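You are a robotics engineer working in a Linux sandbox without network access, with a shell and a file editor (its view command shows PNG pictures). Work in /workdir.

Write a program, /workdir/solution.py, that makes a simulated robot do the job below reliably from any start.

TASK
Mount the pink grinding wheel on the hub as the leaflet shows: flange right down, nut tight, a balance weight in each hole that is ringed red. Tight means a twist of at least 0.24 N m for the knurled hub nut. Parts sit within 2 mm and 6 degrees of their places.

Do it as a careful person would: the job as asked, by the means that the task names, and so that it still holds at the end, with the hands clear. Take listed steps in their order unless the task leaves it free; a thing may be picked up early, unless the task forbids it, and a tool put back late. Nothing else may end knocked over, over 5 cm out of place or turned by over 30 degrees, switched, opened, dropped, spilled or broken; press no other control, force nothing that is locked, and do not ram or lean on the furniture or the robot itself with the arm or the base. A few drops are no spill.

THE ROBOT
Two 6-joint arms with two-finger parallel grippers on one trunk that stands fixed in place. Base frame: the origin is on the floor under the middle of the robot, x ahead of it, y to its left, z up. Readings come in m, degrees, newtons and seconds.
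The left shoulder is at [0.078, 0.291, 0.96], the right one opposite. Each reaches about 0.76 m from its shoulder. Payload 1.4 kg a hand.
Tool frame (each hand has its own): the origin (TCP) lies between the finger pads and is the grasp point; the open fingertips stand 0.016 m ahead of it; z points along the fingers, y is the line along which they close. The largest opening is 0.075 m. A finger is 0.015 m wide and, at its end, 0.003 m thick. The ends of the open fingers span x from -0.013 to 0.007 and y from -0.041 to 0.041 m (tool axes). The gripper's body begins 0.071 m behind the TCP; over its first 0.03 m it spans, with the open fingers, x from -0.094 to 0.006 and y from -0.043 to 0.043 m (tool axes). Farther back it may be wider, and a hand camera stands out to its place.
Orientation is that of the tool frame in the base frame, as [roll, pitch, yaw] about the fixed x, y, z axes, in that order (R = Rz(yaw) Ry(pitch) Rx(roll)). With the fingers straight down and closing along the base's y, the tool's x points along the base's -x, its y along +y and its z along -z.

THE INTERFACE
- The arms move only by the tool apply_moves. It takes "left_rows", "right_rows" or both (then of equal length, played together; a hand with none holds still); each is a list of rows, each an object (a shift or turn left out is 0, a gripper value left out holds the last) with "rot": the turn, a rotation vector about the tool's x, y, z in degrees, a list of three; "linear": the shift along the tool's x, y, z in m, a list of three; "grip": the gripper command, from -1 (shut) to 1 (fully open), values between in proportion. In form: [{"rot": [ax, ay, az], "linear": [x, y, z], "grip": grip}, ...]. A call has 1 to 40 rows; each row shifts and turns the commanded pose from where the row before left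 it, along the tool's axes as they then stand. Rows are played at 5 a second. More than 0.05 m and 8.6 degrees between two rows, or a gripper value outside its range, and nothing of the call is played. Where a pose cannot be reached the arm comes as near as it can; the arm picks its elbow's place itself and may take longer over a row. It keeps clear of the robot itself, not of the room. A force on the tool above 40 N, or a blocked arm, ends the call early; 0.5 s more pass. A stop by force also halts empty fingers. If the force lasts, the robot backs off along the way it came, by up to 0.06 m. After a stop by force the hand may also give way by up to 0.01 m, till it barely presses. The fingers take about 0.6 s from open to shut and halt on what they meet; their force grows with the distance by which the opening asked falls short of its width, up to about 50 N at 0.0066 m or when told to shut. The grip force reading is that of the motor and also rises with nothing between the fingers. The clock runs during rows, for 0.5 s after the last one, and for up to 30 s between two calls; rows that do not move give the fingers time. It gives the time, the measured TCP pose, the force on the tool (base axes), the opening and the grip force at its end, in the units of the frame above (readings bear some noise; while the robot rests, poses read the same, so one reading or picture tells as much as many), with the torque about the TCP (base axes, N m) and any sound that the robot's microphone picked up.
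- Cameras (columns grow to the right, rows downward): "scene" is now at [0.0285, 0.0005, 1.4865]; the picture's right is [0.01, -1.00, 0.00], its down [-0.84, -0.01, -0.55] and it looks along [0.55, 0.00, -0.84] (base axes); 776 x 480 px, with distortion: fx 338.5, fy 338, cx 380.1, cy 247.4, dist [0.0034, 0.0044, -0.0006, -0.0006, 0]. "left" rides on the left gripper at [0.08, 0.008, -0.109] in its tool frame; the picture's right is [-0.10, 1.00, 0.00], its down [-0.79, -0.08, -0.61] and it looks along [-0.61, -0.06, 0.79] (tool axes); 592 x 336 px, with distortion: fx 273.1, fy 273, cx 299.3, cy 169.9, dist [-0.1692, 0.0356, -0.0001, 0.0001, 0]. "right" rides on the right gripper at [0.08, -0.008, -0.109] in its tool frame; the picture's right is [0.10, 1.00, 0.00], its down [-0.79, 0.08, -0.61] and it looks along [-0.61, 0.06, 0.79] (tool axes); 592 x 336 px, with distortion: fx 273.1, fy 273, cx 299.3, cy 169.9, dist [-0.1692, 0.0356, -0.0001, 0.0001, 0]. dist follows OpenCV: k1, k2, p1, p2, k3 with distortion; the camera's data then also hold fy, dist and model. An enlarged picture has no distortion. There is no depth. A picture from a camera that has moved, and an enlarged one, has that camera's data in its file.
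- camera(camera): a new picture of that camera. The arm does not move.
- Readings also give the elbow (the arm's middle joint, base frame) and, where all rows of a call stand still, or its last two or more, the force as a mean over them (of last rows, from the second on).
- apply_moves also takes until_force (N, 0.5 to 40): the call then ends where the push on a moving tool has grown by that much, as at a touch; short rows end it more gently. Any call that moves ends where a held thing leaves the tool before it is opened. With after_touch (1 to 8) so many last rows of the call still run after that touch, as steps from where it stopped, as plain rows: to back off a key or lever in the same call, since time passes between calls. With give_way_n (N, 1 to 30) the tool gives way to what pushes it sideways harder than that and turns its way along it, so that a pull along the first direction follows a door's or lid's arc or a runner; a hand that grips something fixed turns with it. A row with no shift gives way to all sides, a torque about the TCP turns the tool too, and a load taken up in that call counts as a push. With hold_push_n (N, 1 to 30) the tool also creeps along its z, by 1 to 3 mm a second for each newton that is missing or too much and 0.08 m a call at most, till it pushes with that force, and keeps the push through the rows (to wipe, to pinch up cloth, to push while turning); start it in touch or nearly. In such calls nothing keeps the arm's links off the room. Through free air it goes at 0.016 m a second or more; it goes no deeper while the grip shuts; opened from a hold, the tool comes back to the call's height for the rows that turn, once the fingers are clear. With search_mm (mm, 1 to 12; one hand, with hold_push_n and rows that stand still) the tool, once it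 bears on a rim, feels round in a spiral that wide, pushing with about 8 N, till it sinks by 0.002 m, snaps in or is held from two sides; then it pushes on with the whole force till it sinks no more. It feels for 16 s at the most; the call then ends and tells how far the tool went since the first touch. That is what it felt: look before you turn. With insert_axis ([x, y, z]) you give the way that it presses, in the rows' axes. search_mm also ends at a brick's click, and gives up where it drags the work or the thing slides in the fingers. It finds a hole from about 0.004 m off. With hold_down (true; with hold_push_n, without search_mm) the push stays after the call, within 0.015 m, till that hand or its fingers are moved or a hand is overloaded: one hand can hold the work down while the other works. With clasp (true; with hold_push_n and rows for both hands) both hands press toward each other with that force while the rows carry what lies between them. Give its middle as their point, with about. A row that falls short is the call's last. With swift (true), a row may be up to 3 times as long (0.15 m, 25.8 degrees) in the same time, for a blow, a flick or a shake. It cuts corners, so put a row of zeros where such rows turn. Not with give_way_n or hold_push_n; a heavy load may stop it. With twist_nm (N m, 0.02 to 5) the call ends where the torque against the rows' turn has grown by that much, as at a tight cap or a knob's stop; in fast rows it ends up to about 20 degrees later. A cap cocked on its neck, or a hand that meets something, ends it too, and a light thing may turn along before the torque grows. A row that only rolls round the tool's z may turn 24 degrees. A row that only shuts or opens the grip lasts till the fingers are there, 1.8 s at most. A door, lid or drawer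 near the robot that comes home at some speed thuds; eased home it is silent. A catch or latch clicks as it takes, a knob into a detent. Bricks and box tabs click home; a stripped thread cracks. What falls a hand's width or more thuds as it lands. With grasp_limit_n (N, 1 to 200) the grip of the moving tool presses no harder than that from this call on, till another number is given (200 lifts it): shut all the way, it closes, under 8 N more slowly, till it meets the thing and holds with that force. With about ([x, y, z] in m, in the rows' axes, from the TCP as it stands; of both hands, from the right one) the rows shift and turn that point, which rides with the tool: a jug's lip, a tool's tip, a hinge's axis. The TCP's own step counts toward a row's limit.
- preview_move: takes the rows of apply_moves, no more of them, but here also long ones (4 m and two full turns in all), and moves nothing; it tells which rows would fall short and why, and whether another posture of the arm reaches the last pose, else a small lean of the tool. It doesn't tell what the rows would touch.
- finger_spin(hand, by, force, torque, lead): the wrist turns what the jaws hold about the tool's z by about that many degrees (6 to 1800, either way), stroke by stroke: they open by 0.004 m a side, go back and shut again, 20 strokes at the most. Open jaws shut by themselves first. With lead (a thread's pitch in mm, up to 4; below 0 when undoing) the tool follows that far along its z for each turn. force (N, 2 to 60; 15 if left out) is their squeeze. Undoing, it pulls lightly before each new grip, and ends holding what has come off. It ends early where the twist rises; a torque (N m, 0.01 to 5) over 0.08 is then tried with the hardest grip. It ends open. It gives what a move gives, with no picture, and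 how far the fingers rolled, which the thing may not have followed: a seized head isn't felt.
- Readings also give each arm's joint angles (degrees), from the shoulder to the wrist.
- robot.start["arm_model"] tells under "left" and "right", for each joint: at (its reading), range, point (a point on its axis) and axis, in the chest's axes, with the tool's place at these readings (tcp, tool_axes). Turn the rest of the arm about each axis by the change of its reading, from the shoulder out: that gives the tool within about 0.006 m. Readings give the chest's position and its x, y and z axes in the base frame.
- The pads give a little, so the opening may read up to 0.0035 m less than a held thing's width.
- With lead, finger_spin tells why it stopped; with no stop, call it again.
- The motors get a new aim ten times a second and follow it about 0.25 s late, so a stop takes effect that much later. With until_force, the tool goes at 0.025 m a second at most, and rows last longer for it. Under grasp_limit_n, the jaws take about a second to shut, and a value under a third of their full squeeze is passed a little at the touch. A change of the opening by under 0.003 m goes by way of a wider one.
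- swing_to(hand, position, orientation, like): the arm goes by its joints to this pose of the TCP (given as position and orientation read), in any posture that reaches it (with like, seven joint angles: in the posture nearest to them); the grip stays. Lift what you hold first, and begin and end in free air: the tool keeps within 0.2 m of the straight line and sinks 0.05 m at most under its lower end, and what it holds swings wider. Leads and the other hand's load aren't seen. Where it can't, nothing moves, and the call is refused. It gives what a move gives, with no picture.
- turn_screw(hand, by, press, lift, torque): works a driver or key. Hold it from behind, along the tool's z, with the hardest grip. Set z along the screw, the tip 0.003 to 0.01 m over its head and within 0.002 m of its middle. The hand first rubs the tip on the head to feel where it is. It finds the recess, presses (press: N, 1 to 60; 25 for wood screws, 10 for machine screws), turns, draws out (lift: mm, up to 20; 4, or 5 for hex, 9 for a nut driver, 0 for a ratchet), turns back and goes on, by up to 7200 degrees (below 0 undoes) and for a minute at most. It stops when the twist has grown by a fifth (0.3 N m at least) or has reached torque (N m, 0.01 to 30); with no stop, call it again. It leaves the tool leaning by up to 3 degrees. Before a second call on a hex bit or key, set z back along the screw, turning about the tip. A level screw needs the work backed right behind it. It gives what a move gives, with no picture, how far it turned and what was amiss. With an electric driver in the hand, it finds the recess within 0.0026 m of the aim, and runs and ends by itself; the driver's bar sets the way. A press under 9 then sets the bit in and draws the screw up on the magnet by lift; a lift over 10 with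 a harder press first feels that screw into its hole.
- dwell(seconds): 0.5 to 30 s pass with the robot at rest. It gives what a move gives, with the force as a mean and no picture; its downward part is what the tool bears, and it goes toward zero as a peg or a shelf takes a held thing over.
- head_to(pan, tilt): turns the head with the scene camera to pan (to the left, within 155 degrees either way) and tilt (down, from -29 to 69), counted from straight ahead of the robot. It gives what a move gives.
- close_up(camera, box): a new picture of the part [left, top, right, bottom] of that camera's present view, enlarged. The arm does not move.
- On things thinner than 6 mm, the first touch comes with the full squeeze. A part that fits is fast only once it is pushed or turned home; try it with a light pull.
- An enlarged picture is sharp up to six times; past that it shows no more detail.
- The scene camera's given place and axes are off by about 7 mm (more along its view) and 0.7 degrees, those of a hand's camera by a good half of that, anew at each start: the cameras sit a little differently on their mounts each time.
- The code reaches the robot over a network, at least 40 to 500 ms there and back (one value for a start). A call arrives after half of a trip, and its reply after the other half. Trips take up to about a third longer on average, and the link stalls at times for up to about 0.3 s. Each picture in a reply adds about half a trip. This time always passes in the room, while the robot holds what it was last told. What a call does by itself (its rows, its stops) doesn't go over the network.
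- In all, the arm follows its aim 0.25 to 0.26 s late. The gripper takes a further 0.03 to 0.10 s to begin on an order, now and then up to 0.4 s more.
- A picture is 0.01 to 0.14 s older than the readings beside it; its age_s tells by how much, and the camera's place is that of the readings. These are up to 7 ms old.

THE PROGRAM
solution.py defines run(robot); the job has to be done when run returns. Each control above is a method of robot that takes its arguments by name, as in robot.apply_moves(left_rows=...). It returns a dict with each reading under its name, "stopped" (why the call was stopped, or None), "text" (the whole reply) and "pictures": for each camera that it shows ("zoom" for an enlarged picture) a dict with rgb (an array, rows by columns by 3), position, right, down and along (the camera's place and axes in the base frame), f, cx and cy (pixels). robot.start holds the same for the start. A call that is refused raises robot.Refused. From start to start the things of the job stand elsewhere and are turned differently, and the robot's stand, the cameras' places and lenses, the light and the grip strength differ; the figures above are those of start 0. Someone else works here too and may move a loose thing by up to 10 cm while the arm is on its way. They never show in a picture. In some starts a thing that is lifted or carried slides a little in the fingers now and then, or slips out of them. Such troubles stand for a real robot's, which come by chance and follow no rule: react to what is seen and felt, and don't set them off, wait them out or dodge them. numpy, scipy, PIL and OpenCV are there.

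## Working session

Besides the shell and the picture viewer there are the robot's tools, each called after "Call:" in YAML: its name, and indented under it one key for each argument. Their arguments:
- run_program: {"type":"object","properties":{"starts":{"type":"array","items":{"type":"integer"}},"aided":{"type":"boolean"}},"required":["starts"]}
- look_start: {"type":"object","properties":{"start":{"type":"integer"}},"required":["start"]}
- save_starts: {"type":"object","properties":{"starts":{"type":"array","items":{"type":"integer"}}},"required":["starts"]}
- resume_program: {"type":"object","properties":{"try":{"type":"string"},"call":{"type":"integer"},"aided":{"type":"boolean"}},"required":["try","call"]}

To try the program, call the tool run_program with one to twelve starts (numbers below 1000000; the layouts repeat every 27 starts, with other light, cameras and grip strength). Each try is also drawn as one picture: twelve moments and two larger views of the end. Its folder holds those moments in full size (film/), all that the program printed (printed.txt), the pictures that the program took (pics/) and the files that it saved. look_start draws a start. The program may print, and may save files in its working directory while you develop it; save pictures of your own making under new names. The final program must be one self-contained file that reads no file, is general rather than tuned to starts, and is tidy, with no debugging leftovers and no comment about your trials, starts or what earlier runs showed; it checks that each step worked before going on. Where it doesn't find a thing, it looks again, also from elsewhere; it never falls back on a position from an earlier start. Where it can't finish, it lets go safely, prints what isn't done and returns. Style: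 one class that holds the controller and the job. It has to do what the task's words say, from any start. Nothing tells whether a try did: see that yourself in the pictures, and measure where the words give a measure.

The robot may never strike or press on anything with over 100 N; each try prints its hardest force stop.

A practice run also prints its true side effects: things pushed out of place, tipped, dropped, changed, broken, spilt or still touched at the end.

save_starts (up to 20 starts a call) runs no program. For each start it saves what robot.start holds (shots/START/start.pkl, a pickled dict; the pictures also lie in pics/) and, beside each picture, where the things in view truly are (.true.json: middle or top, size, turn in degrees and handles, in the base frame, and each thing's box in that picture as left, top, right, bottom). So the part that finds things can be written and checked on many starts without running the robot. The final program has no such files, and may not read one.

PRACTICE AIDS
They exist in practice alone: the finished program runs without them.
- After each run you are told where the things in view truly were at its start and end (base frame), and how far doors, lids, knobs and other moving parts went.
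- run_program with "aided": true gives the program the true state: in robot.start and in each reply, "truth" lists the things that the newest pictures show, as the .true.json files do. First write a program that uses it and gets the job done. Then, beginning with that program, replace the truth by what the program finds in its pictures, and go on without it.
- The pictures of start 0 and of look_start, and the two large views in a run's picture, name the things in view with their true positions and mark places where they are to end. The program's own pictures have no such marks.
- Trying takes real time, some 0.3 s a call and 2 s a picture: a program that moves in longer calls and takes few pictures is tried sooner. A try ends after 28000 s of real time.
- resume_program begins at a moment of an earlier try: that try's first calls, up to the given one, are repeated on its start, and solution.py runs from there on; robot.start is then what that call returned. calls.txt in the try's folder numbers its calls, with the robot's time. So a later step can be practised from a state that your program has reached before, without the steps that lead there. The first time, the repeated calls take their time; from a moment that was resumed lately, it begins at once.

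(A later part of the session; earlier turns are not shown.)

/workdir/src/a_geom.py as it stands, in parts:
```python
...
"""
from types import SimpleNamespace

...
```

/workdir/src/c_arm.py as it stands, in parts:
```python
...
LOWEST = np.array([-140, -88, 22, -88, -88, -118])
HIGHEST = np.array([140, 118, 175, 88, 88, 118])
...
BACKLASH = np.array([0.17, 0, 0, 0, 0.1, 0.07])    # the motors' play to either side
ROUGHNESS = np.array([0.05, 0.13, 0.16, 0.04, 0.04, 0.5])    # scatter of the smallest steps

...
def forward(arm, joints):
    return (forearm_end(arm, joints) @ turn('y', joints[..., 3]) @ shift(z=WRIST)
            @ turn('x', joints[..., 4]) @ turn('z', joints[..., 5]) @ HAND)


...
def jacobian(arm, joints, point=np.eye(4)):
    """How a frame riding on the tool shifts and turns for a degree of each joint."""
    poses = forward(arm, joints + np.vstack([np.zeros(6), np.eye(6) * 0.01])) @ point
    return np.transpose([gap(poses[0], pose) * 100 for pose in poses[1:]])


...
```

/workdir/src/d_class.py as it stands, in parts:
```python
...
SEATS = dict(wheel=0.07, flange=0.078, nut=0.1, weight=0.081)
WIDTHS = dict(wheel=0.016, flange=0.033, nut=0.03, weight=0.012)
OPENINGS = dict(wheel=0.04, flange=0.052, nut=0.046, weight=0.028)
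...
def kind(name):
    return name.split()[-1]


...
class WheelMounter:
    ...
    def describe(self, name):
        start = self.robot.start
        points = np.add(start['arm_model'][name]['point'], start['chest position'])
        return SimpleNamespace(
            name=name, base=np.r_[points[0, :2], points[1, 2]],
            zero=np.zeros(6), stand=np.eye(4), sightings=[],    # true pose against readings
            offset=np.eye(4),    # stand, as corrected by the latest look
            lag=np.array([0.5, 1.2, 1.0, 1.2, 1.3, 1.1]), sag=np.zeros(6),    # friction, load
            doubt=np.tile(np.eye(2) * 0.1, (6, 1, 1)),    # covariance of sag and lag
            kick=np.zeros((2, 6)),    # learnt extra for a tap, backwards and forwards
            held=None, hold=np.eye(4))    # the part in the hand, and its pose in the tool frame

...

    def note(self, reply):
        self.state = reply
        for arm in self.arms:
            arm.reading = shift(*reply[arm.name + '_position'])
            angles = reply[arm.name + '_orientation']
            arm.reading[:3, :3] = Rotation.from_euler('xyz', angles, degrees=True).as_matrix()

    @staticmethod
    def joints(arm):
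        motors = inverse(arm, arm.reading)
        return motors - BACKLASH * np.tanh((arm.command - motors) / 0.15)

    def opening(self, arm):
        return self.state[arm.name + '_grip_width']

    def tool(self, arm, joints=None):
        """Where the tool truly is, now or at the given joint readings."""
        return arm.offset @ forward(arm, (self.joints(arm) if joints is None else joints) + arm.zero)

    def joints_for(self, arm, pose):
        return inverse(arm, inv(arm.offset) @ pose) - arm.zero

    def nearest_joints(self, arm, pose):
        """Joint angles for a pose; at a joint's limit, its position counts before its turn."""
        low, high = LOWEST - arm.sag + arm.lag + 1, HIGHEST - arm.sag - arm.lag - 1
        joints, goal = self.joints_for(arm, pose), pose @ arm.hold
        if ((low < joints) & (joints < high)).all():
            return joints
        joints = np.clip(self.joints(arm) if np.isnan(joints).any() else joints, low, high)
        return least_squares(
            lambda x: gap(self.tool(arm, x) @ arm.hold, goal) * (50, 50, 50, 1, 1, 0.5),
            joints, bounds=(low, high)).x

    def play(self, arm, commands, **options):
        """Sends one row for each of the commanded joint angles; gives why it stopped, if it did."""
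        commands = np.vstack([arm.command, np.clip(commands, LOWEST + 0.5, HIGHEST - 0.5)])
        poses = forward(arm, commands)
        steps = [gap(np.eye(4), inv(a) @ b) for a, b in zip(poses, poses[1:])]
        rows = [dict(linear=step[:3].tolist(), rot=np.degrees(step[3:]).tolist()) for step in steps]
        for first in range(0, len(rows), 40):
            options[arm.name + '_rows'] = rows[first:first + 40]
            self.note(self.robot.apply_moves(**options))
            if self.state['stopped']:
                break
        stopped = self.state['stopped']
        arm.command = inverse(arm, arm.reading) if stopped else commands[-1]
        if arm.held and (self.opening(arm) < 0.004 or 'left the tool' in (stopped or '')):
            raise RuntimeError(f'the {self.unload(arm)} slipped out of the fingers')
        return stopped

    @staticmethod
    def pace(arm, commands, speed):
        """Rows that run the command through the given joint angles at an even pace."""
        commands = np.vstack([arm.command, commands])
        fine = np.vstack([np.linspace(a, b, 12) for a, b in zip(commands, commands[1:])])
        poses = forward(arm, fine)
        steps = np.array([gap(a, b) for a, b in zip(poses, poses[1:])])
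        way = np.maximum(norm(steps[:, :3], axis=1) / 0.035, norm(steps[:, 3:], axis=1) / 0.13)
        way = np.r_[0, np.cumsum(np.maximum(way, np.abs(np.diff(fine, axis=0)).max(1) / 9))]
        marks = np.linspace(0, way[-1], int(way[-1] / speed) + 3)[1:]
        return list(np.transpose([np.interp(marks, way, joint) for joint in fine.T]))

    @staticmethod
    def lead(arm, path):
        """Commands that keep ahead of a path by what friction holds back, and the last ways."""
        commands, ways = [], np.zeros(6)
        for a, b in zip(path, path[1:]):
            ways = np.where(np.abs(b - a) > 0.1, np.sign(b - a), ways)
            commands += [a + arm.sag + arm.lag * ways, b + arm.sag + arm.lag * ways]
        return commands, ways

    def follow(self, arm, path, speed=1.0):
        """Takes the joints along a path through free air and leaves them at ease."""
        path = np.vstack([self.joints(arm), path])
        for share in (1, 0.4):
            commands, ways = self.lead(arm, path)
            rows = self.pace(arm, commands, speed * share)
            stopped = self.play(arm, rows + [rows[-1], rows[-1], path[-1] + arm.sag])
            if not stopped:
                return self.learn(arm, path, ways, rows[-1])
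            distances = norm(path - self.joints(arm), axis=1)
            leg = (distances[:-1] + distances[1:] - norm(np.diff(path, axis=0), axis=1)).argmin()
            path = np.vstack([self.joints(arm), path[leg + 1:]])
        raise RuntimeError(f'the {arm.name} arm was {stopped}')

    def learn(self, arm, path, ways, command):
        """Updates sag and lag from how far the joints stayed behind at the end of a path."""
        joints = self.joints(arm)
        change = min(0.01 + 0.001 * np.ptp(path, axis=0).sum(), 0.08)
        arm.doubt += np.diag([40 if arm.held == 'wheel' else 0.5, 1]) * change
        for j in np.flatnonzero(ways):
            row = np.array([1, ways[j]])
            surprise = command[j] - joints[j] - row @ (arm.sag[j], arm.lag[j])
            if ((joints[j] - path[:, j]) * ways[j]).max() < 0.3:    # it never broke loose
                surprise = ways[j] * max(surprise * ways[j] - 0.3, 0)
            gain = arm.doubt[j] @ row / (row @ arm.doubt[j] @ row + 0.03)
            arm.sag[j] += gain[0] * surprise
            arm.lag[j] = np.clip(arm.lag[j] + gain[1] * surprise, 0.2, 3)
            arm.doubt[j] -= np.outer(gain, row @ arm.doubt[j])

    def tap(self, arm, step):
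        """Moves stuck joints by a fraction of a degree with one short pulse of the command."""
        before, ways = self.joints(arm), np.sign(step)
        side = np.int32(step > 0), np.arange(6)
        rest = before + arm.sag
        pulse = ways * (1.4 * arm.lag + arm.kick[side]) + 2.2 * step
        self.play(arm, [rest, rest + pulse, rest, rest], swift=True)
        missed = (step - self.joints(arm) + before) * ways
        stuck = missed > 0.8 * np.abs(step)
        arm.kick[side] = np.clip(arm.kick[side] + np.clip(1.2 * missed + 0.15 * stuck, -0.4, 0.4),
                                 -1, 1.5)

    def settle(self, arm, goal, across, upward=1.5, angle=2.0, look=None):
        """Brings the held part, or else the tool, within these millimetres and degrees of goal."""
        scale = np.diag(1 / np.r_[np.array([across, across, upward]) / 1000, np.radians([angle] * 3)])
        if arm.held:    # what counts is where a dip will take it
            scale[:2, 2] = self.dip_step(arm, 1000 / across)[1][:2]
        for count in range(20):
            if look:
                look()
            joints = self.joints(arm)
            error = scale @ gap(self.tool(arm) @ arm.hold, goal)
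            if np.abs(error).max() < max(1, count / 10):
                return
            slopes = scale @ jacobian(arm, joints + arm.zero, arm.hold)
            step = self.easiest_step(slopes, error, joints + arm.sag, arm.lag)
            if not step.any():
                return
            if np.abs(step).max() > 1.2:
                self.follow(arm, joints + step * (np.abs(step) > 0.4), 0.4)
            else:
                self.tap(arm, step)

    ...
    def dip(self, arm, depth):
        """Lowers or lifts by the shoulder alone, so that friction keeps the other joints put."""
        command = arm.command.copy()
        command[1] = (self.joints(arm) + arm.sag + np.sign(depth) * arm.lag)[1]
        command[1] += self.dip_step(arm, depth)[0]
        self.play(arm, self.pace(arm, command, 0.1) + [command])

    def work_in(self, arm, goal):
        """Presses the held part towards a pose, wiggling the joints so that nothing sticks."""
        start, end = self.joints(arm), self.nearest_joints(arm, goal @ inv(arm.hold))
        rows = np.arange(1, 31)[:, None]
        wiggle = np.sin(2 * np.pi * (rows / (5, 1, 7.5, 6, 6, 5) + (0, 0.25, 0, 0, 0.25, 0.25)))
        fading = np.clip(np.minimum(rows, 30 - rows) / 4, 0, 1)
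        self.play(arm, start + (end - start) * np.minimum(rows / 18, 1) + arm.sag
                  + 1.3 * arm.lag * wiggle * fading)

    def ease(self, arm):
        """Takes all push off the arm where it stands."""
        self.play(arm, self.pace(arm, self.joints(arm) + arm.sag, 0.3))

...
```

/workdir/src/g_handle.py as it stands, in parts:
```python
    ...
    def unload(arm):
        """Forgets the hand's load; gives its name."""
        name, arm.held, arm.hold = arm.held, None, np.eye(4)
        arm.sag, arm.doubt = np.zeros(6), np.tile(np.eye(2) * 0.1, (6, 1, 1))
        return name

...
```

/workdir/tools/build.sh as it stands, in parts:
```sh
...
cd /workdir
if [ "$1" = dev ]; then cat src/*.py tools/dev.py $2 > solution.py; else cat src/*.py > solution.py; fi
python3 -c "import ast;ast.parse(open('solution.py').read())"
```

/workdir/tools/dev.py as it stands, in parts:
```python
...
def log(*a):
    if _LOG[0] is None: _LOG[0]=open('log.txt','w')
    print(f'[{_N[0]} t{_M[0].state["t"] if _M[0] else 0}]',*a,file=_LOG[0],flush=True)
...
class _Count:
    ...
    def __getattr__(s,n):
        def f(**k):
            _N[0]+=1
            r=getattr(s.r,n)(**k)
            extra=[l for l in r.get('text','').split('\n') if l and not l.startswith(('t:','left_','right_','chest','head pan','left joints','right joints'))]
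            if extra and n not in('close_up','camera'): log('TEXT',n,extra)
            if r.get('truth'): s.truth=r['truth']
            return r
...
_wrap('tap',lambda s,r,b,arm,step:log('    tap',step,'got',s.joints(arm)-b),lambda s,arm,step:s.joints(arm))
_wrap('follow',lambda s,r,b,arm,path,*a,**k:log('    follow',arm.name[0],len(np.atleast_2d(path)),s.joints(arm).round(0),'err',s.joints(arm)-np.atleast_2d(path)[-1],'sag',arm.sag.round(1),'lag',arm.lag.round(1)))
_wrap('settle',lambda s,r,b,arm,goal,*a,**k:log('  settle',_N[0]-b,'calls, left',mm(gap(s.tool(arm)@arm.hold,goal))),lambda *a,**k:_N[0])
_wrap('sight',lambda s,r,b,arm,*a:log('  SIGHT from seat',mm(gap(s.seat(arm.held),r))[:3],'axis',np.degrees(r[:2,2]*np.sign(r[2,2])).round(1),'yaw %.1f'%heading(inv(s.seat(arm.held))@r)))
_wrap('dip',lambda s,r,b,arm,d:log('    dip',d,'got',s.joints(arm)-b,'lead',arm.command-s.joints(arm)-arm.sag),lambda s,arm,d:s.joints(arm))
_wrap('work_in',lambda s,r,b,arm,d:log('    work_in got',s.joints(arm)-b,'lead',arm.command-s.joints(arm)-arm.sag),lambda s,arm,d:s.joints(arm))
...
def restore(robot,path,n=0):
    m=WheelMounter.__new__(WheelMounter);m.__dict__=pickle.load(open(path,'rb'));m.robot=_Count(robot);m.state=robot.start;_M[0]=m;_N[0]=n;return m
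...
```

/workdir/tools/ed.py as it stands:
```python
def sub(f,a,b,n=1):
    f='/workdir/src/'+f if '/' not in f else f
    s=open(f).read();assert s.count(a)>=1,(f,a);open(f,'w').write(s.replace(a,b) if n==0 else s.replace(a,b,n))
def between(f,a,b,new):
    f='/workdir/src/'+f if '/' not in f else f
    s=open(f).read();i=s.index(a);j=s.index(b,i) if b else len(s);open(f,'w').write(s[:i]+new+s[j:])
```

```bash
cd /workdir && python3 - <<'E'
exec(open('tools/ed.py').read())
D='d_class.py'
between(D,"            self.note(self.robot.apply_moves(**options))","    @staticmethod\n    def pace",'''            self.note(self.robot.apply_moves(**options))
            stopped = self.state['stopped'] or 'out of reach' in self.state['text'] and 'out of reach'
            if stopped:
                break
        arm.command = commands[-1]
        lost = arm.held and self.opening(arm) < 0.004 and self.unload(arm)
        if stopped:
            self.take_command(arm)
        if lost:
            raise RuntimeError(f'the {lost} slipped out of the fingers')
        return stopped

    def take_command(self, arm):
        """After a stop, makes the commanded pose a known one again."""
        joints = self.joints(arm)
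        arm.command = np.clip(joints + self.sag(arm, joints), LOWEST + 0.5, HIGHEST - 0.5)
        pose = forward(arm, arm.command)
        angles = Rotation.from_matrix(pose[:3, :3]).as_euler('xyz', degrees=True)
        with suppress(self.robot.Refused):
            self.note(self.robot.swing_to(hand=arm.name, position=pose[:3, 3].tolist(),
                                          orientation=angles.tolist(),
                                          like=self.state[arm.name + '_joint angles']))

''')
s=open('src/'+D).read()
s=s.replace("sag=np.zeros(6),    # friction, load","bias=np.zeros(6),    # see sag and lead").replace("covariance of sag and lag","covariance of bias and lag")
s=s.replace("        low, high = LOWEST - arm.sag + arm.lag + 1, HIGHEST - arm.sag - arm.lag - 1\n","        sag = self.sag(arm, self.joints(arm))\n        low, high = LOWEST - sag + arm.lag + 1, HIGHEST - sag - arm.lag - 1\n")
s=s.replace("    @staticmethod\n    def lead(arm, path):","    def lead(self, arm, path):")
s=s.replace("commands += [a + arm.sag + arm.lag * ways, b + arm.sag + arm.lag * ways]","commands += [joints + self.sag(arm, joints) + arm.lag * ways for joints in (a, b)]")
s=s.replace("path[-1] + arm.sag]","path[-1] + self.sag(arm, path[-1])]")
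s=s.replace("Updates sag and lag","Updates bias and lag")
s=s.replace("        arm.doubt += np.diag([40 if arm.held == 'wheel' else 0.5, 1]) * change\n","        arm.doubt += np.diag([2 if arm.held else 0.5, 1]) * change\n        surprises = command - joints - self.sag(arm, joints) - arm.lag * ways\n")
s=s.replace("            row = np.array([1, ways[j]])\n            surprise = command[j] - joints[j] - row @ (arm.sag[j], arm.lag[j])\n","            row, surprise = np.array([1, ways[j]]), surprises[j]\n")
s=s.replace("arm.sag[j] += gain","arm.bias[j] += gain")
s=s.replace("rest = before + arm.sag","rest = before + self.sag(arm, before)")
s=s.replace("joints + arm.sag, arm.lag)","joints + self.sag(arm, joints), arm.lag)")
s=s.replace("        command = arm.command.copy()\n        command[1] = (self.joints(arm) + arm.sag + np.sign(depth) * arm.lag)[1]\n","        joints, command = self.joints(arm), arm.command.copy()\n        command[1] = (joints + self.sag(arm, joints) + np.sign(depth) * arm.lag)[1]\n")
s=s.replace("np.minimum(rows / 18, 1) + arm.sag","np.minimum(rows / 18, 1) + self.sag(arm, end)")
s=s.replace("        self.play(arm, self.pace(arm, self.joints(arm) + arm.sag, 0.3))","        joints = self.joints(arm)\n        self.play(arm, self.pace(arm, joints + self.sag(arm, joints), 0.3))")
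s=s.replace("    def nearest_joints(self",'''    @staticmethod
    def sag(arm, joints):
        """How far the command has to lie off the joints to just hold them there."""
        if not arm.held:
            return arm.bias
        levers = np.degrees(jacobian(arm, joints, arm.hold)[2])
        return arm.bias + WEIGHTS[kind(arm.held)] * levers * SOFTNESS

    def nearest_joints(self''')
assert 'arm.sag' not in s
s=s.replace("WIDTHS = dict(","WEIGHTS = dict(wheel=4.2, flange=4.1, nut=0.6, weight=0.2)\nWIDTHS = dict(")
open('src/'+D,'w').write(s)
sub('g_handle.py',"arm.sag, arm.doubt","arm.bias, arm.doubt")
sub('a_geom.py',"from types","from contextlib import suppress\nfrom types")
sub('c_arm.py',"ROUGHNESS =","SOFTNESS = np.array([0.72, 0.72, 0.72, 5.7, 5.7, 5.7])    # degrees for a newton metre\nROUGHNESS =")
sub('tools/dev.py',"'sag',arm.sag.round(1)","'bias',arm.bias.round(1)")
sub('tools/dev.py',"-arm.sag)","-s.sag(arm,s.joints(arm)))",0)
sub('tools/dev.py',"('t:','left_'","('t:','stops so','left_'")
E
cat > /tmp/e2.py <<'E'

def run(robot):
    m=restore(robot,'/workdir/data/cp/s3_held.pkl',45);a=m.arms[1];a.bias=np.zeros(6)
    for Q in ([40,45,45,7,-9,0],[20,20,80,40,0,0],[30,40,90,-50,64,-86],[20,30,80,-20,10,-86],[20,20,80,70,-50,0]):
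        us=[];Q=np.array(Q,float)
        for s in(1,-1):
            m.play(a,m.pace(a,Q-s*7,.6));r=m.play(a,m.pace(a,Q,.3)+[Q]*1)
            us.append(a.command-m.joints(a))
        J=jacobian(a,m.joints(a),a.hold)[2]*57.3
        log('SAG',(us[0]+us[1])/2,'lag',(us[0]-us[1])/2,'lever',J,'ratio',(us[0]+us[1])/2/np.where(abs(J)>.03,J,np.inf))
    q=m.joints(a);m.take_command(a);log('SAG resync',m.joints(a)-q)
E
tools/build.sh dev /tmp/e2.py
```

```text
(no output)
```

Call:
resume_program:
  try: "024_start3"
  call: 45

```text
start 3: the program ran to its end; ended at 150 s after 23 calls; force stops 0; side effects: new wheel is still touched; picture: runs/026_start3/film.png
truly, at the start (base frame, m): pink grinding wheel middle [0.438, 0.369, 0.814], turned -112.0 degrees; wheel flange middle [0.492, -0.018, 0.751], turned -120.0 degrees; balance weight middle [0.405, 0.004, 0.751], turned 131.0 degrees; balance weight middle [0.475, -0.126, 0.751], turned 36.0 degrees; knurled hub nut middle [0.267, 0.153, 0.748], turned -83.0 degrees; wheel cradle middle [0.438, 0.369, 0.762], turned -112.0 degrees; small beech block middle [0.392, -0.06, 0.751], turned -90.0 degrees; leaflet middle [0.669, 0.239, 0.873], turned -91.0 degrees
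truly, at the end (base frame, m): pink grinding wheel middle [0.322, -0.035, 0.966], turned -102.0 degrees; wheel flange middle [0.492, -0.018, 0.751], turned -120.0 degrees; balance weight middle [0.405, 0.004, 0.751], turned 131.0 degrees; balance weight middle [0.475, -0.126, 0.751], turned 36.0 degrees; knurled hub nut middle [0.267, 0.153, 0.748], turned -83.0 degrees; small beech block middle [0.392, -0.06, 0.751], turned -90.0 degrees; wheel cradle middle [0.446, 0.35, 0.762], turned -113.0 degrees
```

```bash
cd /workdir && grep -h "SAG\|TEXT" runs/026*/log.txt | sed 's/  */ /g'
```

```text
[49 t83.0] TEXT apply_moves ['stopped in row 19 (right hand): the arm was blocked; the commanded pose is now the measured one']
[50 t88.6] SAG [ 0.26 -0.92 -1.4 -5.56 0.13 0.61] lag [0.18 1.17 0.13 1.16 0.44 0.45] lever [ 0. -0.7 -0.5 -0.24 -0.01 0. ] ratio [ 0. 1.31 2.83 22.7 0. 0. ]
[54 t101.8] SAG [-0. -1.7 -1.09 -2.73 -0.03 0.03] lag [0.64 1.7 1.16 0.85 0.97 1.11] lever [ 0. -0.46 -0.36 -0.11 0. -0. ] ratio [-0. 3.65 3.01 25.27 -0. 0. ]
[58 t117.0] SAG [ 0.1 -1.98 -0.79 -3. -0.41 -1.27] lag [0.49 1.87 1.31 1.29 0.51 0.91] lever [ 0. -0.52 -0.34 -0.12 0. -0.05] ratio [ 0. 3.82 2.34 24.57 -0. 24.28]
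[62 t127.8] TEXT apply_moves ['stopped in row 19 (right hand): the arm was blocked; the commanded pose is now the measured one']
[63 t133.4] SAG [ 0.22 -1.32 -0.83 -6.2 0.83 -0.78] lag [0.26 0.67 0.92 1.29 0.06 0.42] lever [ 0. -0.66 -0.51 -0.27 0.03 -0.05] ratio [ 0. 2. 1.62 23.24 26.1 15.77]
[67 t149.4] SAG [ 0.08 -1.02 -0.87 0.14 -3.71 1.18] lag [0.47 1.6 0.94 0.87 0.86 0.59] lever [ 0. -0.32 -0.22 0.03 -0.16 0.04] ratio [ 0. 3.19 3.97 4.28 23.25 31.51]
[68 t150.2] SAG resync [0.04 0.03 0.03 0.07 0.01 0.11]
```

```bash
cd /workdir && ls runs | tail -4 && ls data/cp
sed -n '/def play/,/def tap/p' src/d_class.py | head -90
```

```text
024_start3
024_start4
025_start3
026_start3
s0_cal.pkl
s3_held.pkl
s4_flange.pkl
s9_cal.pkl
    def play(self, arm, commands, **options):
        """Sends one row for each of the commanded joint angles; gives why it stopped, if it did."""
        commands = np.vstack([arm.command, np.clip(commands, LOWEST + 0.5, HIGHEST - 0.5)])
        poses = forward(arm, commands)
        steps = [gap(np.eye(4), inv(a) @ b) for a, b in zip(poses, poses[1:])]
        rows = [dict(linear=step[:3].tolist(), rot=np.degrees(step[3:]).tolist()) for step in steps]
        for first in range(0, len(rows), 40):
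            options[arm.name + '_rows'] = rows[first:first + 40]
            self.note(self.robot.apply_moves(**options))
            stopped = self.state['stopped'] or 'out of reach' in self.state['text'] and 'out of reach'
            if stopped:
                break
        arm.command = commands[-1]
        lost = arm.held and self.opening(arm) < 0.004 and self.unload(arm)
        if stopped:
            self.take_command(arm)
        if lost:
            raise RuntimeError(f'the {lost} slipped out of the fingers')
        return stopped

    def take_command(self, arm):
        """After a stop, makes the commanded pose a known one again."""
        joints = self.joints(arm)
        arm.command = np.clip(joints + self.sag(arm, joints), LOWEST + 0.5, HIGHEST - 0.5)
        pose = forward(arm, arm.command)
        angles = Rotation.from_matrix(pose[:3, :3]).as_euler('xyz', degrees=True)
        with suppress(self.robot.Refused):
            self.note(self.robot.swing_to(hand=arm.name, position=pose[:3, 3].tolist(),
                                          orientation=angles.tolist(),
                                          like=self.state[arm.name + '_joint angles']))

    @staticmethod
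    def pace(arm, commands, speed):
        """Rows that run the command through the given joint angles at an even pace."""
        commands = np.vstack([arm.command, commands])
        fine = np.vstack([np.linspace(a, b, 12) for a, b in zip(commands, commands[1:])])
        poses = forward(arm, fine)
        steps = np.array([gap(a, b) for a, b in zip(poses, poses[1:])])
        way = np.maximum(norm(steps[:, :3], axis=1) / 0.035, norm(steps[:, 3:], axis=1) / 0.13)
        way = np.r_[0, np.cumsum(np.maximum(way, np.abs(np.diff(fine, axis=0)).max(1) / 9))]
        marks = np.linspace(0, way[-1], int(way[-1] / speed) + 3)[1:]
        return list(np.transpose([np.interp(marks, way, joint) for joint in fine.T]))

    def lead(self, arm, path):
        """Commands that keep ahead of a path by what friction holds back, and the last ways."""
        commands, ways = [], np.zeros(6)
        for a, b in zip(path, path[1:]):
            ways = np.where(np.abs(b - a) > 0.1, np.sign(b - a), ways)
            commands += [joints + self.sag(arm, joints) + arm.lag * ways for joints in (a, b)]
        return commands, ways

    def follow(self, arm, path, speed=1.0):
        """Takes the joints along a path through free air and leaves them at ease."""
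        path = np.vstack([self.joints(arm), path])
        for share in (1, 0.4):
            commands, ways = self.lead(arm, path)
            rows = self.pace(arm, commands, speed * share)
            stopped = self.play(arm, rows + [rows[-1], rows[-1], path[-1] + self.sag(arm, path[-1])])
            if not stopped:
                return self.learn(arm, path, ways, rows[-1])
            distances = norm(path - self.joints(arm), axis=1)
            leg = (distances[:-1] + distances[1:] - norm(np.diff(path, axis=0), axis=1)).argmin()
            path = np.vstack([self.joints(arm), path[leg + 1:]])
        raise RuntimeError(f'the {arm.name} arm was {stopped}')

    def learn(self, arm, path, ways, command):
        """Updates bias and lag from how far the joints stayed behind at the end of a path."""
        joints = self.joints(arm)
        change = min(0.01 + 0.001 * np.ptp(path, axis=0).sum(), 0.08)
        arm.doubt += np.diag([2 if arm.held else 0.5, 1]) * change
        surprises = command - joints - self.sag(arm, joints) - arm.lag * ways
        for j in np.flatnonzero(ways):
            row, surprise = np.array([1, ways[j]]), surprises[j]
            if ((joints[j] - path[:, j]) * ways[j]).max() < 0.3:    # it never broke loose
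                surprise = ways[j] * max(surprise * ways[j] - 0.3, 0)
            gain = arm.doubt[j] @ row / (row @ arm.doubt[j] @ row + 0.03)
            arm.bias[j] += gain[0] * surprise
            arm.lag[j] = np.clip(arm.lag[j] + gain[1] * surprise, 0.2, 3)
            arm.doubt[j] -= np.outer(gain, row @ arm.doubt[j])

    def tap(self, arm, step):
```

```bash
cd /workdir && ls && wc -l src/*.py
```

```text
data
pics
runs
shots
solution.py
src
start0
tools
  136 src/a_geom.py
  218 src/b_vision.py
  108 src/c_arm.py
  318 src/d_class.py
  153 src/e_look.py
   40 src/f_plan.py
  127 src/g_handle.py
 1100 total
```

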